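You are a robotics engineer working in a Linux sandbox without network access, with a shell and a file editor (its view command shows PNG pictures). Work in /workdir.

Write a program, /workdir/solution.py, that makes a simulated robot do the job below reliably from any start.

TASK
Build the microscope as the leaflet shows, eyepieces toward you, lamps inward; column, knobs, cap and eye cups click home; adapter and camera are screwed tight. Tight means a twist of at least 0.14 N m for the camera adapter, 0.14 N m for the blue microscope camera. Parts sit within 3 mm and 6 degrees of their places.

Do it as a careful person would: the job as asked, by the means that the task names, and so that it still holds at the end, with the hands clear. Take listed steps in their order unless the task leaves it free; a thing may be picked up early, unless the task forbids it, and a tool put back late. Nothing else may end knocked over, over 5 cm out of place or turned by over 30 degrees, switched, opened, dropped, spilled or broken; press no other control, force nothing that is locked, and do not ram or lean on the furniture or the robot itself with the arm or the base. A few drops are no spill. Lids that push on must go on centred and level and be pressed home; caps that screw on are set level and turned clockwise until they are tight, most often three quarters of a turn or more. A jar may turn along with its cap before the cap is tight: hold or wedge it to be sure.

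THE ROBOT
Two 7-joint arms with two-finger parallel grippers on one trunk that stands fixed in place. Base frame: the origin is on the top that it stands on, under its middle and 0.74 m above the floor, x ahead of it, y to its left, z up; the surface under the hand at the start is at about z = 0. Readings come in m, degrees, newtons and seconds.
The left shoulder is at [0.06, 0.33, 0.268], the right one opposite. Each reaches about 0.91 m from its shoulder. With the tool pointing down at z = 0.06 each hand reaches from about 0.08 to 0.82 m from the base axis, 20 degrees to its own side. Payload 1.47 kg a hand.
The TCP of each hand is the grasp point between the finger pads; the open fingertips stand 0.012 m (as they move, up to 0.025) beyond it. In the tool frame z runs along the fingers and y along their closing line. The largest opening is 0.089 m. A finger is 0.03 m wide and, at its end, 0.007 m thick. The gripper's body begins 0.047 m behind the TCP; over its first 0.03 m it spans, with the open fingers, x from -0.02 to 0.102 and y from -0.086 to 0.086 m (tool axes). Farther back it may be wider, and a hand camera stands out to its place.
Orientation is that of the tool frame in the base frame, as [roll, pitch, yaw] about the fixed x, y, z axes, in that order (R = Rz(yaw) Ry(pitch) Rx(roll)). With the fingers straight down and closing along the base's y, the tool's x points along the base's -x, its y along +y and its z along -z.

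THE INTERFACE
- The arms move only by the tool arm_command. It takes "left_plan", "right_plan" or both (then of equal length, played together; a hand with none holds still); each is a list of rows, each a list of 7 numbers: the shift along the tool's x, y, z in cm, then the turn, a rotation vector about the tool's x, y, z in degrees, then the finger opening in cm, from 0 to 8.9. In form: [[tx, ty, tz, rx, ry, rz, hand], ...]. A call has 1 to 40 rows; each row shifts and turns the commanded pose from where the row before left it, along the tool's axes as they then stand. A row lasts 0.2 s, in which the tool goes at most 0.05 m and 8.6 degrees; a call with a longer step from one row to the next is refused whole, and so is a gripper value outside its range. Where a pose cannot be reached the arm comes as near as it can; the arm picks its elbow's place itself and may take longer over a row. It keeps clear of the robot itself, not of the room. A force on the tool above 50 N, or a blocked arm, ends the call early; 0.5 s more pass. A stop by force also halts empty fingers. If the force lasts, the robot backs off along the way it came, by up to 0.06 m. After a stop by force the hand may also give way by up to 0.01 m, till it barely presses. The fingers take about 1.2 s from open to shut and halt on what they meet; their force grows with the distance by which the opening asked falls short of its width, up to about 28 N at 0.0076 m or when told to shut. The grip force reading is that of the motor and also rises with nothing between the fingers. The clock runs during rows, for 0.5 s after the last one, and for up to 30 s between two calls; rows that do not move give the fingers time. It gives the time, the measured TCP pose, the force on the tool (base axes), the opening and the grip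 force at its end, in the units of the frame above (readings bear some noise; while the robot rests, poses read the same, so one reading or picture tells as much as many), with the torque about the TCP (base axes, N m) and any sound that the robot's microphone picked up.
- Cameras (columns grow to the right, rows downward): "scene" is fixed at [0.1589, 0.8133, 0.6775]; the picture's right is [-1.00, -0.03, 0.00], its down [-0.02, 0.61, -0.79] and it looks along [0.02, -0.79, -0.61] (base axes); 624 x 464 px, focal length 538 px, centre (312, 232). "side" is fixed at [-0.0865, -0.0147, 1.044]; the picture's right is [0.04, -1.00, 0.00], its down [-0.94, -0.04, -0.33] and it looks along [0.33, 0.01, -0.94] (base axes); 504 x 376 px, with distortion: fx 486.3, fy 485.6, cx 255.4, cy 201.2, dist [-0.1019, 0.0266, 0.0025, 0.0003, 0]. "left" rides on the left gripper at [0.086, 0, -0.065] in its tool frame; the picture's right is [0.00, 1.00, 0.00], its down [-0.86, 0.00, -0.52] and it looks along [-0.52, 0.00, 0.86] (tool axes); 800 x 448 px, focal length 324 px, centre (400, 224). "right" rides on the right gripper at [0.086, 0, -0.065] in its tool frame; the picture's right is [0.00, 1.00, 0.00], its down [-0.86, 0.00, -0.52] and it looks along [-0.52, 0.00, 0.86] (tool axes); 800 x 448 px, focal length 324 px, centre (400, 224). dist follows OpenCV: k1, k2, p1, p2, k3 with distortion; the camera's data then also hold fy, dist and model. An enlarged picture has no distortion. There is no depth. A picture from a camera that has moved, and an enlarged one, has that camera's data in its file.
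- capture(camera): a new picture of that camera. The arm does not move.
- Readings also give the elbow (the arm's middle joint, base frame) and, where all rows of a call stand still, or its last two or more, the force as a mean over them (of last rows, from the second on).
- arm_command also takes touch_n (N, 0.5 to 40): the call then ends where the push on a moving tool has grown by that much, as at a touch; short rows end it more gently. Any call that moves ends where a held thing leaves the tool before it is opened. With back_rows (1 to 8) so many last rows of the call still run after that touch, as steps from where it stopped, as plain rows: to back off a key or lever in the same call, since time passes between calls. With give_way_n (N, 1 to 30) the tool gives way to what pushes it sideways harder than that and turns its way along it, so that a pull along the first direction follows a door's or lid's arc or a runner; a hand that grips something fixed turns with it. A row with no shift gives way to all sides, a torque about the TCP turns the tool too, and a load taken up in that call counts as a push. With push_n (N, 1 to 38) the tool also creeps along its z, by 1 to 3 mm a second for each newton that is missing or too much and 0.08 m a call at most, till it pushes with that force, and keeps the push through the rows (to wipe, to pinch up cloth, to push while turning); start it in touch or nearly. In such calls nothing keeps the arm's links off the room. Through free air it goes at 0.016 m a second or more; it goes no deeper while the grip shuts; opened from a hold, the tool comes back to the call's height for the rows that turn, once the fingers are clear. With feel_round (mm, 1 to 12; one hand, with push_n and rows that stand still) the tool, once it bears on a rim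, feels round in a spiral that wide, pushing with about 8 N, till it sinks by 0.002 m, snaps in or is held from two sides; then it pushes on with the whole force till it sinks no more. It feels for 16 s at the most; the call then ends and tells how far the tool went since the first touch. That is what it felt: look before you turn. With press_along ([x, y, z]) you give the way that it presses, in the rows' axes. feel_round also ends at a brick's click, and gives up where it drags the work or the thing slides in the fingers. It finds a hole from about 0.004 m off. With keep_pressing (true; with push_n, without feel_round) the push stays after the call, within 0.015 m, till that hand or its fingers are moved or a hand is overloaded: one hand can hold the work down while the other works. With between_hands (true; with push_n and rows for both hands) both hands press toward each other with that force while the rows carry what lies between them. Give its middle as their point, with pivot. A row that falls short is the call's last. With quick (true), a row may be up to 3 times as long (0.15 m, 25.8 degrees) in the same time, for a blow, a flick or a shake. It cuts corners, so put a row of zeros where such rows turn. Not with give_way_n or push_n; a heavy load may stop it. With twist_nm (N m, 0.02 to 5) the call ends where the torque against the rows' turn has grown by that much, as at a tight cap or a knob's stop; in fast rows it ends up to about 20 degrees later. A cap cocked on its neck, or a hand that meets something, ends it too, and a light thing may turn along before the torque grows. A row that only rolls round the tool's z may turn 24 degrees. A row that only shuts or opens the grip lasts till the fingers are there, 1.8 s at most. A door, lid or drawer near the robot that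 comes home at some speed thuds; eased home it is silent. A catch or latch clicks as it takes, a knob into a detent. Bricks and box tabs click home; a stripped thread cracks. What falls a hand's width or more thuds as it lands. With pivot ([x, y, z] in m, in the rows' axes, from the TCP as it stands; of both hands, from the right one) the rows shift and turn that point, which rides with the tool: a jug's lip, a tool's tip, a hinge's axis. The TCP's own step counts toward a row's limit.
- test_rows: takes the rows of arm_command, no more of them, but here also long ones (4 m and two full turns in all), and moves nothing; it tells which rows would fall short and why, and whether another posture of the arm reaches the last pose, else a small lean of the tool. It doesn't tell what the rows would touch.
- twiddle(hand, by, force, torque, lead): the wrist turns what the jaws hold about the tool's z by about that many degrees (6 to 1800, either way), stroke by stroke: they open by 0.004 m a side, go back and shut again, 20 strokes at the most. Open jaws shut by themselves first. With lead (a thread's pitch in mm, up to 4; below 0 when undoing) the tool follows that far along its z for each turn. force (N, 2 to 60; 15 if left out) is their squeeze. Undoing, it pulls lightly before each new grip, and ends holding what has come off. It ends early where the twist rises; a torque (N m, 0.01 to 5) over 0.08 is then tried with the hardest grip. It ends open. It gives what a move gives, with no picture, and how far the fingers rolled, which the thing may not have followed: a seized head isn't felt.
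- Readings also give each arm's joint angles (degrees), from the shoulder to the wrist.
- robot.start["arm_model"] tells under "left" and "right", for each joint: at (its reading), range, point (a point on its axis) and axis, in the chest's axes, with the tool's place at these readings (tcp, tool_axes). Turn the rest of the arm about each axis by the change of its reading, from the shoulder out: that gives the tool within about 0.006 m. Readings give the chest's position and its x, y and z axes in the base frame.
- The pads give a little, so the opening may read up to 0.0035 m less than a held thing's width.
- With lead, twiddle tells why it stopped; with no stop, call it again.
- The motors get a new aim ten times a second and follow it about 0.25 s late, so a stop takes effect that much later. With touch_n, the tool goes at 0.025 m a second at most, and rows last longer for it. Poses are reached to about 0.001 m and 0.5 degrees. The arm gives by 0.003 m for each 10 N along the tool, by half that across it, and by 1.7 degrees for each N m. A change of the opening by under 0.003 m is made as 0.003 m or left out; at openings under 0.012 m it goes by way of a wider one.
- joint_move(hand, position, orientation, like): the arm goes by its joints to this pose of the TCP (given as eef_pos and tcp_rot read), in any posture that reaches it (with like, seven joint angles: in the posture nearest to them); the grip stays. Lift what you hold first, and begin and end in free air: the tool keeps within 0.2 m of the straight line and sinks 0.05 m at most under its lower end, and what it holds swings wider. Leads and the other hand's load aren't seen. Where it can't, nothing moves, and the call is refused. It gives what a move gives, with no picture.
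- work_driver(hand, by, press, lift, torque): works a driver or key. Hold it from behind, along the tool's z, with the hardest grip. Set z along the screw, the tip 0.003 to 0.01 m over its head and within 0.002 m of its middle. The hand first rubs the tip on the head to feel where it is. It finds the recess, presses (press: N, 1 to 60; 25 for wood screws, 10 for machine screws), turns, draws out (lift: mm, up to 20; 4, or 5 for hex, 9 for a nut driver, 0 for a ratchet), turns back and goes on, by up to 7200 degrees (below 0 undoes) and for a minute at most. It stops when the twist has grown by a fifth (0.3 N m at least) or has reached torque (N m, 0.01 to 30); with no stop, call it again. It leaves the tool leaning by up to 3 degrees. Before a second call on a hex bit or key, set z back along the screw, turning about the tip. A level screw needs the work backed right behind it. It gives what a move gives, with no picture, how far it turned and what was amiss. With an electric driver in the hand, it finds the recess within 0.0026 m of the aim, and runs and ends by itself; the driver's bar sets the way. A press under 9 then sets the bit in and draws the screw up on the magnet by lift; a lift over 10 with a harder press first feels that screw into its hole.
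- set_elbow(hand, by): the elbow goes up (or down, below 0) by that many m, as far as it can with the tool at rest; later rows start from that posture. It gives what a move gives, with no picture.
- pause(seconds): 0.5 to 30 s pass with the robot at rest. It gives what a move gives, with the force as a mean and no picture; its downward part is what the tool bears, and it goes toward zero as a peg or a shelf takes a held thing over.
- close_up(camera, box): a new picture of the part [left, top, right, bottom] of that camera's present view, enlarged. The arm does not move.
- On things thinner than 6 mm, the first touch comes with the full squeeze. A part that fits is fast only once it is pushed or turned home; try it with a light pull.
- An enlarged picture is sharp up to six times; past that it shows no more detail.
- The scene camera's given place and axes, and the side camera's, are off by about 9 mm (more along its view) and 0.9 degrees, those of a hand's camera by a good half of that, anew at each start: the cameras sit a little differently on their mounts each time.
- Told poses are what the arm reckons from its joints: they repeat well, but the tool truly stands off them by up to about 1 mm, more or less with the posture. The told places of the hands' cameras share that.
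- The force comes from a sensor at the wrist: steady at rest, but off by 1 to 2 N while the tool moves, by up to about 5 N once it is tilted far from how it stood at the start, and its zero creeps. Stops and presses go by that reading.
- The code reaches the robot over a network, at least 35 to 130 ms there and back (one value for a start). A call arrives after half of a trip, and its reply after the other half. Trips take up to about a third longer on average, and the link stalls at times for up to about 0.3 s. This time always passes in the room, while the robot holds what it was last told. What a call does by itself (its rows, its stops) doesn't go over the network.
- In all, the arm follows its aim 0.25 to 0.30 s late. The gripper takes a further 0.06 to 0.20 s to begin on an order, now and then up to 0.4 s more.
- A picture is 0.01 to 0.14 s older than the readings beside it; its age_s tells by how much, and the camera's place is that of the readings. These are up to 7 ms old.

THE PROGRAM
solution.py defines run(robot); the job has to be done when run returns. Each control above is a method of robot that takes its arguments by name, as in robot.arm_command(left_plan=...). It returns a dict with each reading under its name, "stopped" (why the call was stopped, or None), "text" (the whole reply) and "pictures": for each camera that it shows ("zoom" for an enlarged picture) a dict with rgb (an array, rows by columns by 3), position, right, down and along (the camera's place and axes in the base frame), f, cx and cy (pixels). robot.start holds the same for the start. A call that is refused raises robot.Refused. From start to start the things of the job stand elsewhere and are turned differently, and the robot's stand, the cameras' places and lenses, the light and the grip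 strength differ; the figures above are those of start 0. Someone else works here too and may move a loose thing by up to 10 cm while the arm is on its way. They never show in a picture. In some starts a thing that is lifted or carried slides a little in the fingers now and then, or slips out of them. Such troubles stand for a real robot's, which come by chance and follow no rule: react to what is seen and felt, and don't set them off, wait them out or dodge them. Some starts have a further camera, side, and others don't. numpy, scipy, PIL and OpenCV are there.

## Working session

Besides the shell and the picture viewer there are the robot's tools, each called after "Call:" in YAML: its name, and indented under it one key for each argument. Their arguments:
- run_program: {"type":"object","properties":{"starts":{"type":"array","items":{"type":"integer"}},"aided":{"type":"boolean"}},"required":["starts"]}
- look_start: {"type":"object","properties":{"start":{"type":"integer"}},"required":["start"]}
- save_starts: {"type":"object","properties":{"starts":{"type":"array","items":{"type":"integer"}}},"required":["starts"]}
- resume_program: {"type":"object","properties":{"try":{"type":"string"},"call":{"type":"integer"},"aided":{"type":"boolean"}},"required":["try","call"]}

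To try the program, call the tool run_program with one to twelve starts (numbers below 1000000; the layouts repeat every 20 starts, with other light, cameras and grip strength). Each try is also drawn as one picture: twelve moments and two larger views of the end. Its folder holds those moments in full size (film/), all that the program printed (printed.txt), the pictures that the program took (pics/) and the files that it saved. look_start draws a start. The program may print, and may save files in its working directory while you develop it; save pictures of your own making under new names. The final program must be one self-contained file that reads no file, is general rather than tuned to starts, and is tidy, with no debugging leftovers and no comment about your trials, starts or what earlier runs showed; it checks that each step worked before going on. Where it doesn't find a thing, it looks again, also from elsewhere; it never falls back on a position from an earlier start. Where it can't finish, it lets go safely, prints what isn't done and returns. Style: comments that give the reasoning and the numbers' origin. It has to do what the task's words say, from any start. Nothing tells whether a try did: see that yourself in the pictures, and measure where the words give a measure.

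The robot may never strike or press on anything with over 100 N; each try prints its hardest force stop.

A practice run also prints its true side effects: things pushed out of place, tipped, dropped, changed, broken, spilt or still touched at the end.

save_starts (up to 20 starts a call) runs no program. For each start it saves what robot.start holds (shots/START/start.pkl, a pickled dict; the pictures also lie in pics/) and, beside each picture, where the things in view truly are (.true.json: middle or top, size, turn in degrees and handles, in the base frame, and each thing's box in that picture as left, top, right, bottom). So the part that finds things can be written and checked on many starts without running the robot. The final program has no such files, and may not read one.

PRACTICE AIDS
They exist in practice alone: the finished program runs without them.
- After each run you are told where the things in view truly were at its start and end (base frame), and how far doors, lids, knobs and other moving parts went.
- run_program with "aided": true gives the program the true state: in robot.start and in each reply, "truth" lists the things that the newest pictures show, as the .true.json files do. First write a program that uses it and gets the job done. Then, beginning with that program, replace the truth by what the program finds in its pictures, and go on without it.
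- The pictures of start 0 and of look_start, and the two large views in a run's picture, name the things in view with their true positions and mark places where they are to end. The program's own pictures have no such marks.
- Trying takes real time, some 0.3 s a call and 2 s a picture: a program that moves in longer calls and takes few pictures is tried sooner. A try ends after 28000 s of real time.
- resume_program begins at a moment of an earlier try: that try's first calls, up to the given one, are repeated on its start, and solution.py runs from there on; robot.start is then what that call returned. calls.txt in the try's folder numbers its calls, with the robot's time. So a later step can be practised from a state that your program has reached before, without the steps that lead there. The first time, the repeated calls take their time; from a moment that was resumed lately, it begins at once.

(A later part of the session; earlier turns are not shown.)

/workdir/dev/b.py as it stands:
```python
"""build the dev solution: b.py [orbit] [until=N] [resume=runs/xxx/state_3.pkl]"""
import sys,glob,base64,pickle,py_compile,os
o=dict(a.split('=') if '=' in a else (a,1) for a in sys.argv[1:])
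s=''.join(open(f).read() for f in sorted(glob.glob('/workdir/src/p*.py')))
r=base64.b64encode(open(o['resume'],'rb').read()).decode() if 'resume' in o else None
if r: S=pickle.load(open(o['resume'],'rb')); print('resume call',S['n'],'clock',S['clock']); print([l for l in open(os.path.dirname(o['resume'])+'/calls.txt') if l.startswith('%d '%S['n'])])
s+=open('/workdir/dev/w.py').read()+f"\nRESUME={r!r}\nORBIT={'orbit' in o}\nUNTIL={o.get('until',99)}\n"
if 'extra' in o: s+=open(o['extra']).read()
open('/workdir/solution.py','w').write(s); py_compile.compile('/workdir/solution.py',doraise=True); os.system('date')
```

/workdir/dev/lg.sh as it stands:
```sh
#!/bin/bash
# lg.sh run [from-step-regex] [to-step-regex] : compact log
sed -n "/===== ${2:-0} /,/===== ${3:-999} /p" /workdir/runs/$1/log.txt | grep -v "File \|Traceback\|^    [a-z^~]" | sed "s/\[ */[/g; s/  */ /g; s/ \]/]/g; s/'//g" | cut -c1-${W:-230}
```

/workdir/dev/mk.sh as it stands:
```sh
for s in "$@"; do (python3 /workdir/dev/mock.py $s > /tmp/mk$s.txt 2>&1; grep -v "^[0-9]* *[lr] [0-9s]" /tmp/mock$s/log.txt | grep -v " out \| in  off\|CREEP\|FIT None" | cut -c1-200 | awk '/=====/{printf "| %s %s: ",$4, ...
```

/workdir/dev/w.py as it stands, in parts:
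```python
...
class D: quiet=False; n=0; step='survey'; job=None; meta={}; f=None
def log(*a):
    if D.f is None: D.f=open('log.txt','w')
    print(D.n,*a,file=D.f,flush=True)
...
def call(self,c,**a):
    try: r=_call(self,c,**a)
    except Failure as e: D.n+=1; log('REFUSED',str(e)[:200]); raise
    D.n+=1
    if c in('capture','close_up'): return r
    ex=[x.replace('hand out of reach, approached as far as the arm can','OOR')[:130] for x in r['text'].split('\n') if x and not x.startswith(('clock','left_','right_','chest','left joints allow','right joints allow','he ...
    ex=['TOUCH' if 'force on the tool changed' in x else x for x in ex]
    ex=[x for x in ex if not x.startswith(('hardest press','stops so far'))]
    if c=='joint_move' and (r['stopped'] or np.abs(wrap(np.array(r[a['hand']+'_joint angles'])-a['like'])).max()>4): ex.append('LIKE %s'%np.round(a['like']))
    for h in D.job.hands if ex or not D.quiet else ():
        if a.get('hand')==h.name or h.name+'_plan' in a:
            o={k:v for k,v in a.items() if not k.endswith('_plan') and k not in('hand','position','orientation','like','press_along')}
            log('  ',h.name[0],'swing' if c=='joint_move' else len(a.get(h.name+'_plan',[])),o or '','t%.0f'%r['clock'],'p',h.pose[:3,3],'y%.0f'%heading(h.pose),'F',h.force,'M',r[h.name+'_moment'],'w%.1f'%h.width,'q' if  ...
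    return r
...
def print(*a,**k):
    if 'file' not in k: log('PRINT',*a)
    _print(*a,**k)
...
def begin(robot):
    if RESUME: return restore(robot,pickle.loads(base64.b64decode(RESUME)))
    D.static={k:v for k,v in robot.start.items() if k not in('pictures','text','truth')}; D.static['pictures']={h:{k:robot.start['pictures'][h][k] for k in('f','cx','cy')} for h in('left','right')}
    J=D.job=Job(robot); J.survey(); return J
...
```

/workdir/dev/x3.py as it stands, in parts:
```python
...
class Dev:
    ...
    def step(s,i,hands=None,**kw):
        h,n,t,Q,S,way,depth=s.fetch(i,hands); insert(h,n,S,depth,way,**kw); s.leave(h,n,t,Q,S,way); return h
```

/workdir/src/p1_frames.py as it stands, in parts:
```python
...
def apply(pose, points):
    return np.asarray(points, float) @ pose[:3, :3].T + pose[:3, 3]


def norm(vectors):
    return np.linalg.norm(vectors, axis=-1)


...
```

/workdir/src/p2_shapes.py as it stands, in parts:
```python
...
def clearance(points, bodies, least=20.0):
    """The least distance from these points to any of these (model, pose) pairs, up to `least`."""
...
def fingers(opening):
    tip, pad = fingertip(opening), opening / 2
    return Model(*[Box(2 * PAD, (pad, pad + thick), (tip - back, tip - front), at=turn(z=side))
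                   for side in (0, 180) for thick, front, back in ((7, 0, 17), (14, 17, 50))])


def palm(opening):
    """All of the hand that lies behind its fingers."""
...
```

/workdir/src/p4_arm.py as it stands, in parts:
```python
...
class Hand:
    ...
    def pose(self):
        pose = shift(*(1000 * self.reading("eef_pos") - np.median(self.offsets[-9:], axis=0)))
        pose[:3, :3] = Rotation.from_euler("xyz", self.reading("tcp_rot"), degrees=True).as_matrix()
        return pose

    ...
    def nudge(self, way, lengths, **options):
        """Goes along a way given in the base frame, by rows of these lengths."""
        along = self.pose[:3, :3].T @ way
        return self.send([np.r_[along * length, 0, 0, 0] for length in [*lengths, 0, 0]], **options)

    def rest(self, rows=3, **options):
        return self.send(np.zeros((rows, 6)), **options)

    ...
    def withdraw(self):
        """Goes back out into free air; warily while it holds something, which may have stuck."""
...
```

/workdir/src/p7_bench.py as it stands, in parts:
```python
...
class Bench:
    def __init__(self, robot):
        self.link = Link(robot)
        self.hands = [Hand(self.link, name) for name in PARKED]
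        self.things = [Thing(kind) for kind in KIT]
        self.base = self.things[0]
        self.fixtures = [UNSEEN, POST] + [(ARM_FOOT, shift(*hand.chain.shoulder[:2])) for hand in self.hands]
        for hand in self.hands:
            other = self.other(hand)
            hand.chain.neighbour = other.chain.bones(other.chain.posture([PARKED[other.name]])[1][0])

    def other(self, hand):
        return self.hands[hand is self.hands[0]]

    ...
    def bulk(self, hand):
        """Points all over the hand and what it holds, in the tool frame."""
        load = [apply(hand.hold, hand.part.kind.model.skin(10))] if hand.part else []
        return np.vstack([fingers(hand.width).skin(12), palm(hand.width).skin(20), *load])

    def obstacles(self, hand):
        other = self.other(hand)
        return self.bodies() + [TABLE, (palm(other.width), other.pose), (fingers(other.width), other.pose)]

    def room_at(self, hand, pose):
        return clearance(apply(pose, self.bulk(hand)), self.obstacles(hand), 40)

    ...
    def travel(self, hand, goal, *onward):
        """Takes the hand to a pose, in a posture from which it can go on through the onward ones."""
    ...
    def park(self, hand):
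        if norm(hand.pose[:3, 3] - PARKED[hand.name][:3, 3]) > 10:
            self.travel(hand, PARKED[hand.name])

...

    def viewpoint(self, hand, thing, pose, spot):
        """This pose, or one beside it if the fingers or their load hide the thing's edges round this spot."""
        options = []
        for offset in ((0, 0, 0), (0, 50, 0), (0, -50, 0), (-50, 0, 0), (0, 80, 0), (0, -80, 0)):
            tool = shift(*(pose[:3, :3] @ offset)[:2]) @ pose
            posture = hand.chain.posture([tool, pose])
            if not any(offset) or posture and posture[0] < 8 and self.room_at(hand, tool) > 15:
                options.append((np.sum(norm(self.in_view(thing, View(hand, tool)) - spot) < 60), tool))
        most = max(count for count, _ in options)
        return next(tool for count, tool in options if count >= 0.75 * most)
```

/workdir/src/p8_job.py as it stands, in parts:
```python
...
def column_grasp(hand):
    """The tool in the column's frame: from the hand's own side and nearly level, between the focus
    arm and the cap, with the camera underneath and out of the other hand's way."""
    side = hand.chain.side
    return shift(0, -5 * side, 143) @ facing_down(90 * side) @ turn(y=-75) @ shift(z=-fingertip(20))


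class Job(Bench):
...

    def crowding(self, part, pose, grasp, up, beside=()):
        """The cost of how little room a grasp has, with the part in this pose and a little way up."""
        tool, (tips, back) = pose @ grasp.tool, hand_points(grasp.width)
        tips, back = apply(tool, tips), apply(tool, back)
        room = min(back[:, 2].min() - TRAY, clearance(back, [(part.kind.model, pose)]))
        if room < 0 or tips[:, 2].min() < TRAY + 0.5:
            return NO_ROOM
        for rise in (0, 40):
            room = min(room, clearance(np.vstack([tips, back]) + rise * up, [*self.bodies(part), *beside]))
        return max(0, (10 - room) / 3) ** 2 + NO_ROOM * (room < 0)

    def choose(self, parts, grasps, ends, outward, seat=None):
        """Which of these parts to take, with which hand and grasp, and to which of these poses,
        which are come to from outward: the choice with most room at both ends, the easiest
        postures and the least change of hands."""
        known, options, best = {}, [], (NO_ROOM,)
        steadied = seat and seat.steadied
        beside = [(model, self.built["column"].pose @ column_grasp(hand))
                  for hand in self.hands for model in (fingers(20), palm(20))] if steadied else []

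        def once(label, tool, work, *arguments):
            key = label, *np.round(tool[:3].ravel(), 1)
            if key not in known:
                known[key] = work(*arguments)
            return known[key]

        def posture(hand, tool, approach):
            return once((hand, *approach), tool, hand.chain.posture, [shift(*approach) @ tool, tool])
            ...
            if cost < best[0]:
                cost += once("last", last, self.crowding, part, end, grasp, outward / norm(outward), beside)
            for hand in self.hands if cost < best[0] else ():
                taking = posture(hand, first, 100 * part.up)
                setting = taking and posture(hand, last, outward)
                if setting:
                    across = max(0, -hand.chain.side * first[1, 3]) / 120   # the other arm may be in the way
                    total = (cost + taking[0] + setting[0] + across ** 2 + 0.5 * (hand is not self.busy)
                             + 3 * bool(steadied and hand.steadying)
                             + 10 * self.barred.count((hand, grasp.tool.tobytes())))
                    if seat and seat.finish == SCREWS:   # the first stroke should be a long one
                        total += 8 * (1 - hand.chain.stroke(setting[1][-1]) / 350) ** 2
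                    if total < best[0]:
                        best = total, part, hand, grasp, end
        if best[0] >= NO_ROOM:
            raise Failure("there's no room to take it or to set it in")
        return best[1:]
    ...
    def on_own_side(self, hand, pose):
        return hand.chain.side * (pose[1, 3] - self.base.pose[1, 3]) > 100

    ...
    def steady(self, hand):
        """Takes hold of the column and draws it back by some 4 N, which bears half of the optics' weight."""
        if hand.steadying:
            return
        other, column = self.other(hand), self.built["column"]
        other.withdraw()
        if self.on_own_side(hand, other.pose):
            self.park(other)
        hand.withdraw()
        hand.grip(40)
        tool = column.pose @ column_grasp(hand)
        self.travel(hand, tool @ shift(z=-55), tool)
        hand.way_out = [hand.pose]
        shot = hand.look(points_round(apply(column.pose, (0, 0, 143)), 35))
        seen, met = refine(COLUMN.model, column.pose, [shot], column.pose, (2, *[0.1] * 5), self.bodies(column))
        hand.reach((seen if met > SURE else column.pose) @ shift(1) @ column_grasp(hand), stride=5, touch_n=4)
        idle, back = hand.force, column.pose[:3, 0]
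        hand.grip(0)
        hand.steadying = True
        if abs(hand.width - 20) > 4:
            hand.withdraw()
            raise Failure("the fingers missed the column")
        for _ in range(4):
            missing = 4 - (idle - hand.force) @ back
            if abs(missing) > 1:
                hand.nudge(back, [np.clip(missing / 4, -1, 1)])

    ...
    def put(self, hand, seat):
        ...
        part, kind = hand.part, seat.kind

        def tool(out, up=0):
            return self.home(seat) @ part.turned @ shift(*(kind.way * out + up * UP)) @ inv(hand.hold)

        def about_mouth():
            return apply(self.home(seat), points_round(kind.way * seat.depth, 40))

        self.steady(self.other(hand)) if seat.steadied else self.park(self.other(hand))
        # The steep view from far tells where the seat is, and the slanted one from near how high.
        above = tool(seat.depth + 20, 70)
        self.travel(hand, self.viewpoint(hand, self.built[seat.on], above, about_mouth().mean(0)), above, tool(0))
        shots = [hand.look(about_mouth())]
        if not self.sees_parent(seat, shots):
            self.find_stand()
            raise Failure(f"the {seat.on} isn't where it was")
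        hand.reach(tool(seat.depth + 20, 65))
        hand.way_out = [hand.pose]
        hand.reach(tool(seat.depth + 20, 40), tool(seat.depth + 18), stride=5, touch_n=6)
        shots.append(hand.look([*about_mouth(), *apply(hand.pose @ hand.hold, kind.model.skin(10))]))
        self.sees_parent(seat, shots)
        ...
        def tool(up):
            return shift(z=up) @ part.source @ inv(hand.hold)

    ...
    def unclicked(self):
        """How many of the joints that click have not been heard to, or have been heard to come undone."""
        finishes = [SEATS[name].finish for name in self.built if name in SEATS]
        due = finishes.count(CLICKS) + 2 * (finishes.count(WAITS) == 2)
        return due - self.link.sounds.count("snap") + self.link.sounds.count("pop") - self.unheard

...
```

```bash
cd /workdir; cat > dev/s.py <<'EOF'
import glob
def F(k): return glob.glob(f'/workdir/src/p{k}_*.py')[0] if isinstance(k,int) else k
def sub(f, a, b, n=1):
    f=F(f); s=open(f).read(); assert s.count(a)==n,(f,a,s.count(a)); open(f,'w').write(s.replace(a,b))
def between(f,a,b,new):
    f=F(f); s=open(f).read(); i=s.index(a); j=s.index(b,i) if b else len(s); open(f,'w').write(s[:i]+new+s[j:])
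EOF
python3 - <<'EOF'
exec(open('/workdir/dev/s.py').read())
sub(8,'''        other, column = self.other(hand), self.built["column"]
        other.withdraw()
        if self.on_own_side(hand, other.pose):
            self.park(other)
        hand.withdraw()
''','''        column = self.built["column"]
        self.other(hand).withdraw()
        hand.withdraw()
''')
sub(8,'''        steadied = seat and seat.steadied
        beside = [(model, self.built["column"].pose @ column_grasp(hand))
                  for hand in self.hands for model in (fingers(20), palm(20))] if steadied else []
''','''        beside = self.kept_free(seat) if seat else []
''')
sub(8,'bool(steadied and hand.steadying)','bool(beside and hand.steadying)')
sub(8,'''    def crowding(self''','''    def kept_free(self, seat):
        """The room that either hand needs to steady the column during this step."""
        return [(model, self.built["column"].pose @ column_grasp(hand))
                for hand in self.hands for model in (fingers(20), palm(20)) if seat.steadied]

    def crowding(self''')
sub(8,'''        self.steady(self.other(hand)) if seat.steadied else self.park(self.other(hand))
''','''        other = self.other(hand)
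        if not other.steadying:
            self.park(other)
''')
sub(8,'''        self.travel(hand, self.viewpoint(hand, self.built[seat.on], above, about_mouth().mean(0)), above, tool(0))
''','''        view = self.viewpoint(hand, self.built[seat.on], above, about_mouth().mean(0), self.kept_free(seat))
        self.travel(hand, view, above, tool(0))
        if seat.steadied:
            self.steady(other)
''')
sub(7,'def viewpoint(self, hand, thing, pose, spot):','def viewpoint(self, hand, thing, pose, spot, beside):')
sub(7,'self.room_at(hand, tool) > 15','self.room_at(hand, tool, beside) > 15')
sub(7,'''    def room_at(self, hand, pose):
        return clearance(apply(pose, self.bulk(hand)), self.obstacles(hand), 40)''','''    def room_at(self, hand, pose, beside=()):
        return clearance(apply(pose, self.bulk(hand)), [*self.obstacles(hand), *beside], 40)''')
EOF
python3 dev/b.py && timeout 550 bash dev/mk.sh 1 3; python3 dev/b.py resume=runs/030_start7/state_11.pkl until=15
```

```text
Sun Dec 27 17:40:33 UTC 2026
done ['snap', 'snap', 'snap', 'snap', 'snap', 'snap'] []
1115.899999999999 456
| stage plate: left L12/12 y-30>-30 4.9s | right clip: left L24/24 y30>-5 7.8s | left clip: left L24/24 y-0>35 4.2s | column real: left L0/0 y0>0 0.1s | spacer real: left L26/26 y-75>-90 0.4s | focus arm: left L0/0 y180>180 0.1s | left knob: left L0/1 y-90>90 0.2s | right knob: left L0/1 y90>-90 0.1s | column cap: left L0/0 y88>90 0.4s | left lamp: right L0/0 y90>90 0.2s | right lamp: right L0/0 y90>-90 0.1s | objective real: right L0/1 y0>0 0.4s | head real: right L0/1 y0>0 0.2s 300 HEAD 0.0 0.0
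| camera adapter: right L0/1 y180>-150 1.4s | camera real: right L0/1 y-109>180 0.5s 336 HEAD 0.0 0.0
| left eyepiece: left L0/36 y-90>-90 3.1s | right eyepiece: left L0/36 y0>0 1.0s | left eye: right L16/31 y-0>-56 12.6s | right eye: right L24/12 y-0>-0 6.6s 451 HEAD 0.0 0.0
456 PRINT done ['snap', 'snap', 'snap', 'snap', 'snap', 'snap'] []
456 PRINT 1115.899999999999 456

done ['snap', 'snap', 'snap', 'snap', 'snap', 'snap'] []
1123.8999999999983 459
| stage plate: left L22/22 y120>60 4.9s | right clip: left L24/24 y30>-5 8.1s | left clip: left L24/24 y-0>35 4.4s | column real: left L0/0 y0>0 0.2s | spacer real: left L29/29 y-103>-90 0.4s | focus arm: left L0/0 y180>180 0.2s | left knob: left L0/1 y-90>90 0.2s | right knob: left L0/1 y90>-90 0.2s | column cap: left L0/0 y79>90 0.5s | left lamp: right L0/0 y90>90 0.2s | right lamp: right L0/0 y90>-90 0.1s | objective real: right L0/1 y30>-0 0.7s | head real: right L0/1 y0>0 0.2s 301 HEAD 0.0 0.0
| camera adapter: right L0/1 y180>-150 1.3s | camera real: right L0/1 y107>180 0.7s 337 HEAD 0.0 0.0
| left eyepiece: left L0/36 y0>0 3.0s | right eyepiece: left L0/36 y30>35 1.3s | left eye: right L24/19 y-0>-27 15.0s | right eye: right L24/12 y-0>-0 5.2s 454 HEAD 0.0 0.0
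459 PRINT done ['snap', 'snap', 'snap', 'snap', 'snap', 'snap'] []
459 PRINT 1123.8999999999983 459

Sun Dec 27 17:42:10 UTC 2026
resume call 372 clock 687.6
['372 687.6 s close_up\n']
```

Call:
resume_program:
  try: "030_start7"
  call: 372

```text
start 7: the program ran to its end; ended at 1335 s after 290 calls; force stops 0; side effects: none; picture: runs/031_start7/film.png
truly, at the start (base frame, m): stage plate middle [0.212, 0.252, 0.009], turned -92.0 degrees; stage clip middle [0.203, 0.335, 0.019], turned -90.0 degrees; stage clip middle [0.203, 0.39, 0.019], turned -90.0 degrees; spot lamp middle [0.272, -0.158, 0.045], turned -90.0 degrees; spot lamp middle [0.272, -0.224, 0.045], turned -90.0 degrees; height spacer middle [0.29, 0.225, 0.025], turned -99.0 degrees; focus arm middle [0.34, 0.314, 0.026], turned -90.0 degrees; objective lens middle [0.39, -0.058, 0.03], turned -90.0 degrees; microscope head middle [0.379, -0.178, 0.056], turned -90.0 degrees; eyepiece middle [0.198, -0.148, 0.03], turned -90.0 degrees; eyepiece middle [0.198, -0.214, 0.03], turned -90.0 degrees; microscope column middle [0.37, 0.402, 0.093], turned -90.0 degrees; focus knob middle [0.19, -0.075, 0.021], turned 0.0 degrees; focus knob middle [0.256, -0.065, 0.021], turned 0.0 degrees; column cap middle [0.402, 0.233, 0.011], turned -92.0 degrees; rubber eye cup middle [0.2, -0.281, 0.013], turned -98.0 degrees
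truly, at the end (base frame, m): stage plate middle [0.261, 0.09, 0.029], turned -92.0 degrees; stage clip middle [0.289, 0.117, 0.038], turned -54.0 degrees; stage clip middle [0.289, 0.063, 0.038], turned -126.0 degrees; spot lamp middle [0.254, 0.148, 0.065], turned -90.0 degrees; spot lamp middle [0.254, 0.033, 0.065], turned 90.0 degrees; height spacer middle [0.373, 0.09, 0.071], turned -90.0 degrees; focus arm middle [0.31, 0.09, 0.113], turned -90.0 degrees; objective lens middle [0.26, 0.09, 0.119], turned -93.0 degrees; microscope head middle [0.248, 0.09, 0.173], turned -88.0 degrees; eyepiece middle [0.198, -0.148, 0.03], turned -90.0 degrees; eyepiece middle [0.198, -0.214, 0.03], turned -90.0 degrees; microscope column middle [0.373, 0.09, 0.113], turned -90.0 degrees; focus knob middle [0.343, 0.059, 0.114], turned 180.0 degrees; focus knob middle [0.343, 0.121, 0.114], turned 180.0 degrees; column cap middle [0.373, 0.09, 0.201], turned -90.0 degrees; rubber eye cup middle [0.2, -0.281, 0.013], turned -98.0 degrees
done ['snap', 'snap', 'snap', 'snap', 'pop', 'snap', 'pop', 'snap', 'pop', 'snap', 'pop', 'snap', 'pop', 'snap', 'pop', 'snap'] []
```

```bash
cd /workdir; W=175 bash dev/lg.sh 031_start7 11 14 | grep -v "swing" | head -150
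```

```text
372 ===== 11 objective real 0
372 CHOSE right lean 0/1 w 58 yaw -180 to 180 0.7s
373 r 1 t690 p [253.6 27.7 169.4] y-90 F [0.8 -0.3 0.1] M [0.02, 0.09, -0.01] w72.5 
376 SEE objective lens [376] True met [0.94] moved [-0.3 -0.3 0.4 0. 0. -0.] at [389.6 -58.3 4.4 0. -0. 0.1]
377 r 17 {touch_n: 6} t702 p [389.4 -58.6 66.3] y-180 F [0.4 0. 0.3] M [-0.02, 0.01, 0.0] w72.5 
378 SEE objective lens [378] True met [0.95] moved [0.3 -0.2 -0. 0. -0. -0.] at [389.9 -58.5 4.4 0. -0. 0.1]
378 SEE objective lens [376, 378] True met [0.93] moved [-0.4 0.1 0.2 -0. 0. 0.] at [389.6 -58.4 4.6 0. -0. 0.1]
379 r 1 t704 p [389.3 -58.6 66.4] y-180 F [0.5 0. 0.3] M [-0.04, 0.03, 0.0] w58.1 
380 r 4 {touch_n: 25} t706 p [389.9 -58.7 74.] y-180 F [0.4 0.1 -1.] M [-0.04, 0.02, -0.01] w58.1 
381 r 5 t708 p [389.8 -59.1 154.3] y-180 F [0.7 -0.3 -1.2] M [0.03, 0.07, 0.0] w58.1 
384 l 1 t712 p [299.5 619.8 349.1] y50 F [-0.1 -0.1 0.5] M [-0.01, -0.01, 0.0] w40.1 
387 l 13 {touch_n: 4} t718 p [373.6 108. 173.6] y90 F [-6.3 0.7 1.6] M [0.15, -0.26, 0.96] w40.1 
388 l 1 t719 p [372.4 107.9 173.5] y90 F [-9.7 1.6 2.4] M [0.13, -0.23, 0.88] w19.9 
389 SEE focus arm [389] True met [0.86] moved [-1.9 -0.6 1. 0. 0. 0.6] at [373.2 89.9 93.7 0.1 -0.9 0.1]
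390 r 4 t722 p [256.8 90. 280.5] y180 F [0.5 -0.3 -1.1] M [0.01, 0.04, -0.01] w58.1 
391 r 16 {touch_n: 6} t726 p [258.6 90. 213.4] y-180 F [0.5 -0.2 -0.7] M [0.01, 0.04, 0.01] w58.1 
392 SEE focus arm [389, 392] True met [0.81, 0.21, 0.21, 0.81, 0.17] moved [-0.1 0.1 0.4 0. 0. -0.1] at [373.1 89.8 94. 0.1 -0.9 0.]
392 HOLD 392 [0.92] moved [-0.5 -0. -0.1 -0. 0.1 0.]
393 r 5 {touch_n: 5} t728 p [256.8 89.5 206.6] y-180 F [0.5 -0.2 -0.9] M [0.0, 0.04, 0.0] w58.1 
398 CREEP [-0.9 -0.2 -0.] -> [0. 0.1 0.] 0.4 p [257.8 89.8 198.3] F [0.8 -0.2 -1.]
398 in off [0. 0. 42.4]
399 r 30 {touch_n: 8} t742 p [258.7 89.9 155.2] y-180 F [0.3 -0.5 0.4] M [-0.02, 0.02, -0.01] w58.1 [heard: pop, TOUCH]
399 out off [0.3 0.1 -0.7]
400 r 1 t743 p [258.7 89.8 155.1] y-180 F [0.4 -0.3 0.] M [0.01, 0.01, -0.01] w70.3 
401 r 5 t744 p [257.7 89.5 225.2] y-180 F [0.7 -0.2 0.1] M [0.0, 0.06, 0.0] w70.3 
402 SEE focus arm [402] True met [0.91] moved [0.2 0.1 0.5 0. 0. -0.2] at [373.4 89.5 93.1 0.1 -0.9 -0.2]
402 SEE objective lens [402] True met [0.97] moved [-0.2 -0. 0.3 0. 0.2 -0.] at [260.2 89.9 93.1 0.1 -0.7 0.]
402 FIT None [-0.1 -0. -0.2 0. 0.2 0.2] 
402 CHOSE left lean 0/0 w 0 yaw 30 to 30 1.5s
403 l 1 t747 p [372.2 107.9 173.4] y89 F [-6.3 0.9 1.5] M [0.16, -0.25, 0.95] w39.6 [heard: snap]
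404 l 4 t749 p [372.9 160.1 188.] y90 F [-6.7 0.7 1.7] M [0.19, -0.28, 1.01] w39.6 
406 l 1 t754 p [372.9 159.9 187.9] y90 F [-6.5 0.8 1.5] M [0.18, -0.26, 0.97] w0.0 
407 l 5 t756 p [372. 160.1 268.] y90 F [-6.6 0.7 1.3] M [0.11, -0.27, 0.97] w0.0 
409 SEE column cap [409] True met [0.98] moved [0.7 0.9 1.2 -0.1 0.5 0.1] at [373.5 90.8 195.9 0. 0.4 0.2]
410 l 14 {touch_n: 6} t761 p [374.6 90.8 241.7] y30 F [-0.2 -0.1 0.2] M [0.0, -0.02, 0.01] w0.0 
411 l 16 {touch_n: 3} t764 p [374.5 91.4 232.1] y30 F [-0.6 0. 1.] M [0.03, -0.03, 0.02] w0.0 [TOUCH]
412 l 5 t766 p [371.9 89.8 300.8] y30 F [-0.1 0.1 0.6] M [0.0, -0.02, 0.02] w0.0 
412 ===== 12 head real 129
412 CHOSE right lean 0/1 w 56 yaw -0 to -0 0.2s
414 r 1 t770 p [429.5 -360.1 400.1] y-0 F [0.4 0. 0.6] M [-0.02, 0.02, 0.0] w70.3 
415 r 5 t772 p [428.7 -360.1 480.2] y-0 F [0.4 -0.1 0.2] M [0.0, 0.03, -0.01] w70.3 
417 SEE microscope head [417] True met [0.8, 0.42, 0.8, 0.52, 0.35, 0.49, 0.6, 0.13, 0.09, 0.14, 0.12] moved [-0.6 0.6 0.5 0.1 -0.3 0.1] at [389. -178. 6.5 0.1 -0.3 0.]
418 r 17 {touch_n: 6} t779 p [406.1 -178.6 66.5] y0 F [0.3 0.1 0.3] M [-0.04, 0.0, 0.0] w70.3 
419 SEE microscope head [419] True met [0.95] moved [0.2 -0.5 0.1 0.1 -0.2 0.2] at [389.2 -178.6 6.6 0.2 -0.5 0.3]
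419 SEE microscope head [417, 419] True met [0.72, 0.66, 0.71, 0.45, 0.37, 0.63, 0.7, 0.12, 0.12, 0.13, 0.13] moved [0. 0.3 0. 0. 0. -0.6] at [389.2 -178.3 6.6 0.2 -0.5 -0.3]
420 r 1 t783 p [406.1 -178.5 66.6] y0 F [-0.2 -0.6 1.2] M [-0.13, -0.17, -0.03] w55.9 
421 r 9 {touch_n: 25} t786 p [406.5 -178.2 94.6] y0 F [0.3 0.3 -5.] M [-0.07, -0.08, 0.0] w55.9 
422 r 5 t788 p [405.9 -178.3 174.6] y0 F [0.2 0.3 -5.2] M [-0.06, -0.09, 0.01] w55.9 
424 l 1 t791 p [299.6 620.4 349.] y50 F [0. -0.1 0.4] M [0.0, 0.0, 0.02] w40.1 
427 l 13 {touch_n: 4} t797 p [372.9 107.8 173.2] y89 F [-6.7 0.8 2.] M [0.24, -0.26, 0.99] w40.1 
428 l 1 t798 p [372.5 107.8 173.1] y89 F [-8.4 1. 1.7] M [0.15, -0.26, 0.99] w19.9 
429 l 3 t799 p [372.5 107.8 173.1] y89 F [-8.8 1.2 1.5] M [0.14, -0.24, 0.99] w19.9 
430 l 3 t800 p [372.6 107.8 173.1] y90 F [-11.5 2.8 2.8] M [0.16, -0.25, 1.01] w19.9 
431 SEE objective lens [431] True met [0.99] moved [-0. 0.3 0.7 -0. 0. -0.] at [260.3 90.2 93.6 0.1 -0.9 -0.2]
432 r 3 t802 p [274.5 89.1 291.] y-0 F [0.2 0.3 -4.6] M [-0.07, -0.1, 0.01] w55.9 
433 r 17 {touch_n: 6} t806 p [274.9 89.9 223.5] y-0 F [0.7 0.2 -5.] M [-0.06, -0.02, 0.01] w55.9 
434 SEE objective lens [431, 434] True met [0.96] moved [-0. -0.1 0.2 0. -0. 0.] at [260.2 90.1 93.8 0.1 -0.9 -0.2]
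434 HOLD 434 [0.99] moved [-0.3 0. 0.1 0. -0. 0.]
435 r 5 {touch_n: 5} t808 p [276. 90.1 216.6] y-0 F [0.3 0.4 -4.8] M [-0.08, -0.09, 0.01] w55.9 
440 CREEP [0.1 0.2 0.] -> [0.7 -0.7 0.] -0.6 p [276.8 89.2 207.5] F [0.8 0.4 -5.]
440 in off [0.8 -0.3 23.4]
441 r 23 {touch_n: 8} t817 p [276.3 90.2 202.1] y-0 F [-0.2 -0.4 -5.] M [0.02, -0.03, 0.0] w55.9 [heard: pop, TOUCH]
442 r 4 t818 p [276.4 90. 206.9] y0 F [0.5 0. -5.] M [-0.03, -0.05, 0.0] w55.9 
444 CREEP [0.9 0.8 0.] -> [0.4 -0.1 0.] 0.1 p [275.9 89.1 207.1] F [0.4 0.3 -4.6]
445 r 23 {touch_n: 8} t826 p [275.9 89. 184.] y-0 F [0.2 -0.1 -3.3] M [-0.09, -0.05, 0.0] w55.9 [TOUCH]
445 out off [-0.5 -0.7 -0.1]
446 r 1 t827 p [276. 89. 184.] y-0 F [0.4 -0.1 0.7] M [-0.02, 0.04, 0.0] w67.7 [heard: snap]
447 r 5 t828 p [275.1 89. 253.4] y-0 F [0.6 0. 0.] M [-0.03, 0.06, 0.0] w67.7 
448 SEE objective lens [448] True met [] moved [0. 0. -0. -0. 0. -0.] at [260.3 90.1 92.9 0.1 -0.9 -0.2]
448 SEE microscope head [448] True met [0.69, 0.36, 0.36, 0.34, 0.31, 0.2, 0.29, 0.1, 0.15, 0.11, 0.12] moved [0.1 0.3 0.1 -0.1 -0.3 -0.1] at [259.3 89.4 122.9 -0. -1.2 -0.2]
448 FIT None [-0.5 -0.7 0.1 -0.1 -0.3 0.] head 0.0 -0.7
450 SEE base [450] True met [0.84, 0.81, 0.35, 0.39, 0.43] moved [-0.3 -0.2 -0. -0. -0. 0.] at [259.4 90. 24.4 0.1 -0.1 -0.2]
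450 SEE microscope head [450] True met [0.83, 0.44, 0.3, 0.28, 0.3, 0.19, 0.2, 0.12, 0.16, 0.15, 0.14] moved [0.9 0.4 0.1 -0. 0. -0.1] at [259.6 89.6 123. 0.1 -0.9 -0.3]
450 HEAD -0.0 -0.3
450 ===== 13 camera adapter real 257
450 CHOSE right lean 0/1 w 30 yaw -180 to -150 1.1s
451 r 1 t838 p [247.9 90. 364.9] y180 F [0.4 -0.1 0.2] M [-0.01, 0.03, 0.0] w43.7 
453 r 4 t841 p [313.9 -73.2 103.6] y-180 F [0.4 0. 0.4] M [-0.03, 0.02, 0.0] w43.7 
454 SEE camera adapter [454] True met [0.91] moved [0.3 0. -0. -0. 0. 0.] at [314.2 -73.9 4. -0. 0. 0.1]
455 r 18 {touch_n: 6} t846 p [314.9 -74.1 32.4] y180 F [0.2 0.1 0.3] M [-0.03, -0.01, 0.0] w43.7 
456 SEE camera adapter [456] True met [0.9] moved [0.3 -0.1 0.8 0. -0. -0.] at [314.6 -74. 4.7 0. 0. 0.1]
456 SEE camera adapter [454, 456] True met [0.88] moved [-0.9 -0. 0.6 -0. 0. 0.] at [313.7 -74. 5.3 -0. 0. 0.1]
457 r 4 t847 p [313.2 -73.5 34.8] y-180 F [0.3 0.2 0.1] M [-0.06, 0.01, 0.0] w43.7 
458 r 1 t849 p [313.2 -73.5 34.8] y-180 F [0.5 0. 0.3] M [-0.02, 0.03, 0.01] w29.5 
459 r 4 {touch_n: 25} t850 p [313.8 -73.7 43.] y-180 F [0.3 0.2 -0.7] M [-0.06, 0.01, 0.0] w29.5 
460 r 4 t852 p [313.6 -74.2 82.6] y-180 F [0.5 0.4 -0.3] M [-0.09, 0.04, 0.0] w29.3 
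463 SEE microscope head [463] True met [0.92] moved [-0.2 -0.1 -0.1 -0. 0. -0.2] at [259.3 89.6 122.8 0. -0.9 -0.5]
464 r 3 t856 p [277.9 88.1 327.9] y-150 F [0.1 0.5 -0.2] M [-0.1, -0.01, 0.0] w29.3 
465 r 17 {touch_n: 6} t860 p [278.8 90.2 260.2] y-150 F [0.6 0.3 -0.4] M [-0.07, 0.05, 0.01] w29.3 
466 SEE microscope head [463, 466] True met [0.82, 0.47, 0.39, 0.32, 0.32, 0.23, 0.23, 0.18, 0.16, 0.12, 0.1] moved [-0.1 -0.1 0.7 -0. 0. -0.1] at [259.2 89.5 123.5 0. -0.9 -0
466 HOLD 466 [0.92] moved [-0.1 -0. 0.3 0. -0.3 0.]
467 r 4 {touch_n: 5} t863 p [279.1 89.5 254.7] y-151 F [0.6 0. -0.1] M [-0.03, 0.06, 0.01] w29.3 
472 CREEP [0.3 0.5 0.] -> [-0.4 0.2 -0.] -0.5 p [278.5 89.2 245.1] F [0.8 0.3 -0.4]
473 r 1 t872 p [278.6 89.2 245.1] y-151 F [0.8 0.2 0.1] M [-0.06, 0.09, 0.01] w33.6 
474 r 6 t874 p [278.8 89.2 242.] y-151 F [0.7 0.3 0.4] M [-0.07, 0.07, 0.01] w33.6 
475 r 1 t875 p [279. 89.1 242.1] y-151 F [1.2 -0.1 0.6] M [-0.05, 0.1, 0.0] w29.5 
476 r 40 {push_n: 2, give_way_n: 1.5, twist_nm: 0.08} t888 p [279.5 89.2 241.6] y49 F [0.9 -0.3 2.6] M [-0.04, 0.1, 0.03] w29.5 q [54 0 9 115 -1 65 14] 
477 r 30 {push_n: 2, give_way_n: 1.5, twist_nm: 0.08} t894 p [279.2 88.7 241.3] y-71 F [-0.2 -0.3 2.7] M [-0.05, 0.01, 0.02] w29.5 q [52 0 11 115 -1 65 134] 
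478 r 14 {touch_n: 2} t896 p [279.2 88.7 241.4] y-71 F [0.3 -0.1 0.2] M [-0.01, -0.02, 0.01] w29.5 [TOUCH]
479 r 1 t898 p [279.2 88.7 241.3] y-71 F [0.2 0.1 0.3] M [-0.04, 0.0, 0.0] w46.3 
480 r 12 t901 p [279.3 89. 241.7] y-161 F [0.5 0.3 0.3] M [-0.07, 0.04, -0.01] w46.3 
481 r 3 t902 p [279.1 89.1 241.4] y-161 F [0.6 0.1 0.3] M [-0.04, 0.06, 0.0] w46.3 
482 r 1 t903 p [279.2 89. 241.5] y-161 F [0.7 0.2 0.9] M [-0.06, 0.05, -0.02] w29.5 
483 r 40 {push_n: 2, give_way_n: 1.5, twist_nm: 0.08} t917 p [278.6 89.1 240.9] y40 F [0.1 -0.2 3.1] M [-0.11, 0.01, 0.04] w29.5 q [46 0 17 115 -1 65 24] 
484 r 27 {push_n: 2, give_way_n: 1.5, twist_nm: 0.08} t922 p [278.9 89.1 240.6] y-69 F [0.1 -0.2 2.7] M [-0.05, 0.05, 0.02] w29.5 q [45 0 18 115 -1 65 132] 
485 r 1 t924 p [278.9 88.7 239.7] y-69 F [0.4 0.2 -0.2] M [-0.06, 0.03, 0.0] w46.3 
486 r 12 t927 p [278.9 89. 240.1] y-158 F [0.5 0.3 0.] M [-0.07, 0.05, -0.01] w46.3 
487 r 3 t928 p [278.9 89. 239.9] y-159 F [0.4 0.3 0.] M [-0.06, 0.03, -0.01] w46.3 
488 r 1 t929 p [278.9 89. 240.] y-159 F [0.9 0. 0.4] M [-0.06, 0.03, -0.01] w29.5 
489 r 40 {push_n: 2, give_way_n: 1.5, twist_nm: 0.08} t944 p [278.8 88.6 239.5] y41 F [-0.4 -0.2 0.8] M [0.0, -0.02, 0.02] w29.5 q [41 0 22 115 -1 65 22] 
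490 r 28 {push_n: 2, give_way_n: 1.5, twist_nm: 0.08} t950 p [278.7 88.8 239.2] y-71 F [0.4 -0.6 3.1] M [-0.02, 0.04, 0.03] w29.5 q [40 0 23 115 -1 64 134] 
491 r 1 t951 p [279.3 89.1 238.7] y-71 F [0.6 -0.2 0.3] M [0.01, 0.07, 0.0] w46.3 
492 r 12 t954 p [279.3 88.6 238.3] y-161 F [0.5 0.1 -0.6] M [-0.05, 0.04, 0.0] w46.3 
493 r 3 t955 p [278.1 89.1 240.4] y-161 F [1. 0. 0.4] M [-0.02, 0.12, 0.0] w46.3 
494 r 1 t956 p [278.3 88.9 240.5] y-161 F [1.1 -0.8 0.5] M [-0.06, 0.03, -0.01] w29.5 
495 r 40 {push_n: 2, give_way_n: 1.5, twist_nm: 0.08} t969 p [278.7 88.7 239.9] y38 F [0.6 -1.9 2.9] M [-0.13, 0.04, 0.03] w29.5 q [37 0 26 115 -1 64 25] 
496 r 27 {push_n: 2, give_way_n: 1.5, twist_nm: 0.08} t974 p [278.7 88.4 239.7] y-50 F [0.9 0. 0.9] M [-0.01, 0.05, -0.07] w29.5 q [37 0 26 115 -1 64 113] [stopped in row 23 (
497 r 2 {push_n: 8} t975 p [277.6 89.1 239.] y-51 F [-2.3 -1.1 8.1] M [-0.16, 0.04, 0.12] w29.5 q [37 0 26 115 -1 64 115] [heard: pop]
498 r 2 {push_n: 8} t976 p [277.7 89.6 238.9] y-53 F [-3.2 -2.1 9.5] M [-0.23, 0.09, 0.13] w29.5 q [37 0 26 115 -2 64 117] 
499 r 2 {push_n: 8} t977 p [278.1 89.4 239.1] y-55 F [-2.1 -1.4 7.1] M [-0.15, 0.0, 0.16] w29.5 q [37 0 26 115 -1 65 119] 
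500 r 2 {push_n: 8} t978 p [277.6 89.4 238.9] y-57 F [-2.3 -2. 8.7] M [-0.16, 0.01, 0.16] w29.5 q [37 0 26 115 -2 64 121] 
501 r 2 {push_n: 8} t979 p [277.9 89.5 239.] y-59 F [-2.3 -2. 7.8] M [-0.18, 0.14, 0.16] w29.5 q [37 0 26 115 -2 64 123] 
502 r 2 {push_n: 8} t980 p [277.8 89.1 239.] y-61 F [-0.9 -1.9 6.9] M [-0.16, -0.01, 0.19] w29.5 q [37 0 26 115 -1 64 125] 
503 r 2 {push_n: 8} t981 p [277.9 89.2 239.] y-63 F [-2.7 -2.5 9.3] M [-0.22, 0.14, 0.19] w29.5 q [37 0 26 115 -1 64 127] 
504 r 2 {push_n: 8} t982 p [277.8 88.9 239.1] y-65 F [-2.1 -2.4 8.] M [-0.17, 0.14, 0.17] w29.5 q [37 0 26 115 -1 64 128] 
505 r 2 {push_n: 8} t983 p [277.7 88.7 239.1] y-67 F [-1.5 -1.8 7.5] M [-0.17, 0.08, 0.19] w29.5 q [37 0 26 116 -1 64 131] 
506 r 2 {push_n: 8} t984 p [277.8 88.8 239.] y-69 F [-2.9 -2.9 9.6] M [-0.19, 0.14, 0.21] w29.5 q [37 0 26 115 -1 64 132] 
507 r 1 t986 p [277.6 88.2 239.3] y-69 F [0. 0.4 0.1] M [-0.09, -0.02, -0.02] w41.3 
508 r 5 t988 p [276.9 88.9 304.2] y-69 F [0.3 0. 0.] M [-0.02, 0.02, -0.01] w41.3 
509 SEE microscope head [509] True met [0.26, 0.14, 0.17, 0.35, 0.17, 0.1, 0.66, 0.08, 0.26, 0.13, 0.14] moved [-1.4 -2.1 -0.4 0.2 -0. -10.3] at [258.4 91.3 122.5 0.1 -1. -10.
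509 SEE camera adapter [509] True met [0.94] moved [-0. -1.5 -1. -0.1 -0.6 -0.] at [278. 87.8 206.2 -0. -1.6 -0.6]
509 FIT None [-0.7 0.6 -0.6 -0. -0.6 10.3] head -10.7 1.4
509 CHOSE left lean 0/0 w 0 yaw 0 to 0 1.2s
510 l 1 t991 p [371.2 108.1 172.9] y89 F [-6.7 0.7 1.1] M [0.14, -0.26, 1.0] w39.6 
511 l 4 t993 p [373.2 160.2 187.9] y89 F [-7. 0.7 1.1] M [0.14, -0.29, 1.05] w39.6 
513 l 1 t998 p [373.9 160.4 187.6] y89 F [-6.9 0.6 1.2] M [0.14, -0.28, 1.03] w0.0 
514 l 5 t1000 p [373.8 160.4 267.9] y89 F [-6.8 1. 0.8] M [0.06, -0.27, 1.02] w0.0 
516 SEE column cap [516] True met [0.54, 0.44, 1.0] moved [-4.5 -0.2 0.8 -0. -0.2 -0.] at [368.8 90.5 195.5 0.1 -0.3 0.2]
517 l 14 {touch_n: 6} t1006 p [368. 90.5 242.3] y0 F [-0.4 0. 0.2] M [0.0, -0.07, 0.0] w0.0 
518 l 17 {touch_n: 3} t1009 p [368.5 90.2 232.4] y0 F [-0.8 0.1 0.7] M [0.01, -0.08, 0.01] w0.0 [TOUCH]
519 l 21 {touch_n: 22} t1012 p [368.6 90.5 232.] y0 F [-1.6 1. 1.8] M [-0.02, -0.06, 0.01] w0.0 [heard: snap, TOUCH]
520 l 5 t1014 p [373.1 90.3 300.9] y0 F [-0.2 0. -0.1] M [0.0, -0.04, 0.0] w0.0 
520 ===== 14 camera real 815
```

```bash
cd /workdir; python3 - <<'EOF'
exec(open('/workdir/dev/s.py').read())
sub('dev/w.py',"ex=[x for x in ex if not x.startswith(('hardest press','stops so far'))]","ex=[x.replace('hardest press','HP')[:40] if x.startswith('hardest press') else x for x in ex if not x.startswith('stops so far')]")
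sub('dev/w.py',"if ex or not D.quiet else","if [x for x in ex if x[:2]!='HP'] or not D.quiet else")
EOF
cat > dev/x7.py <<'EOF'

def run(robot):
    J=begin(robot); L,R=J.hands
    J.park(R); 
    f={}
    _g=Hand.grip
    def g(h,o):
        if o==0: h.rest(4); f['idle']=h.force; f['p']=h.pose[:3,3]
        return _g(h,o)
    Hand.grip=g
    J.steady(L)
    load=lambda: f['idle']-L.force
    def to(target,n=14,stop=False):
        pops=J.link.sounds.count('pop'); D.quiet=True
        for i in range(n):
            e=np.array(target)-load()
            if norm(e)<1: break
            st=e/6; st*=min(1,(0.3 if stop else 0.8)/norm(st)); before=load()
            L.nudge(st/norm(st),[norm(st)])
            if stop: log('  ramp',load(),L.pose[:3,3]-f['p'])
            if stop and J.link.sounds.count('pop')>pops: log('POP after',before); break
        D.quiet=False; log('AT',target,load(),L.pose[:3,3]-f['p'],J.link.sounds[4:])
    for down,d in ((0,(-13,0)),(15,(-13,0)),(0,(0,12)),(0,(12,0))):
        to((0,0,-down)); to((*d,-down),30,True); to((0,0,-3))
        if J.unclicked()>0: to((0,0,-22)); to((0,0,0))
    print(J.link.sounds)
EOF
python3 dev/b.py resume=runs/030_start7/state_11.pkl extra=dev/x7.py; W=175 bash dev/lg.sh 031_start7 14 99 | grep "HEAD\|heard\|CHOSE\|PRINT\|FIT"
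```

```text
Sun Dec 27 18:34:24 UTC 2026
resume call 372 clock 687.6
['372 687.6 s close_up\n']
520 CHOSE right lean 0/1 w 42 yaw 82 to 169 0.7s
573 r 27 {push_n: 2, give_way_n: 1.5, twist_nm: 0.08} t1156 p [278.4 88.5 272.2] y-69 F [-1.4 0.1 2.7] M [-0.1, -0.05, 0.01] w42.0 q [36 -1 27 111 0 70 131] [heard: pop]
578 r 40 {push_n: 2, give_way_n: 1.5, twist_nm: 0.08} t1165 p [278.8 88. 273.8] y-173 F [0.6 0.5 1.8] M [-0.1, 0.02, -0.07] w42.0 q [37 -1 25 111 0 70 -125] [heard: snap, stop
582 r 2 {push_n: 8} t1168 p [277.3 89.3 272.7] y179 F [-2.5 -1.4 7.7] M [-0.24, 0.01, 0.05] w42.0 q [37 -1 26 110 0 70 -117] [heard: pop]
591 FIT None [-4. -0.8 1.3 0.1 -0.4 -0.6] head -10.7 -0.2
591 CHOSE left lean 0/0 w 0 yaw 0 to 0 1.3s
602 l 21 {touch_n: 22} t1202 p [370.9 89.4 232.] y-0 F [-1.6 0.4 1.6] M [-0.02, -0.07, 0.01] w0.0 [heard: snap, TOUCH]
605 HEAD -10.9 -0.4
620 l 19 {touch_n: 8} t1238 p [220.2 161.7 197.4] y71 F [-6.2 3.6 2.3] M [0.13, -0.24, 0.8] w0.0 [heard: pop]
638 HEAD -10.9 -0.4
651 HEAD -0.8 -1.5
651 CHOSE left lean 0/0 w 0 yaw -119 to -119 0.5s
660 l 21 {touch_n: 22} t1331 p [368.2 89.7 232.3] y-120 F [-0.2 0.6 1.4] M [-0.06, -0.16, -0.01] w0.0 [heard: snap, TOUCH]
662 PRINT done [snap, snap, snap, snap, pop, snap, pop, snap, pop, snap, pop, snap, pop, snap, pop, snap] []
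```

Call:
resume_program:
  try: "030_start7"
  call: 372

```text
start 7: the program ran to its end; ended at 943 s after 208 calls; force stops 0; side effects: ms column is still touched; picture: runs/032_start7/film.png
truly, at the start (base frame, m): stage plate middle [0.212, 0.252, 0.009], turned -92.0 degrees; stage clip middle [0.203, 0.335, 0.019], turned -90.0 degrees; stage clip middle [0.203, 0.39, 0.019], turned -90.0 degrees; spot lamp middle [0.272, -0.158, 0.045], turned -90.0 degrees; spot lamp middle [0.272, -0.224, 0.045], turned -90.0 degrees; height spacer middle [0.29, 0.225, 0.025], turned -99.0 degrees; focus arm middle [0.34, 0.314, 0.026], turned -90.0 degrees; objective lens middle [0.39, -0.058, 0.03], turned -90.0 degrees; microscope head middle [0.379, -0.178, 0.056], turned -90.0 degrees; eyepiece middle [0.198, -0.148, 0.03], turned -90.0 degrees; eyepiece middle [0.198, -0.214, 0.03], turned -90.0 degrees; microscope column middle [0.37, 0.402, 0.093], turned -90.0 degrees; focus knob middle [0.19, -0.075, 0.021], turned 0.0 degrees; focus knob middle [0.256, -0.065, 0.021], turned 0.0 degrees; column cap middle [0.402, 0.233, 0.011], turned -92.0 degrees; rubber eye cup middle [0.2, -0.281, 0.013], turned -98.0 degrees
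truly, at the end (base frame, m): stage plate middle [0.261, 0.091, 0.029], turned -92.0 degrees; stage clip middle [0.289, 0.117, 0.038], turned -54.0 degrees; stage clip middle [0.288, 0.063, 0.038], turned -126.0 degrees; spot lamp middle [0.254, 0.148, 0.065], turned -90.0 degrees; spot lamp middle [0.254, 0.033, 0.065], turned 90.0 degrees; height spacer middle [0.373, 0.09, 0.071], turned -90.0 degrees; focus arm middle [0.31, 0.09, 0.114], turned -90.0 degrees; objective lens middle [0.39, -0.058, 0.03], turned -90.0 degrees; microscope head middle [0.379, -0.178, 0.056], turned -90.0 degrees; eyepiece middle [0.198, -0.148, 0.03], turned -90.0 degrees; eyepiece middle [0.198, -0.214, 0.03], turned -90.0 degrees; microscope column middle [0.373, 0.09, 0.113], turned -90.0 degrees; focus knob middle [0.343, 0.059, 0.114], turned 180.0 degrees; focus knob middle [0.343, 0.122, 0.114], turned 180.0 degrees; column cap middle [0.373, 0.09, 0.201], turned -90.0 degrees; rubber eye cup middle [0.2, -0.281, 0.013], turned -98.0 degrees
['snap', 'snap', 'snap', 'snap', 'pop', 'snap']
```

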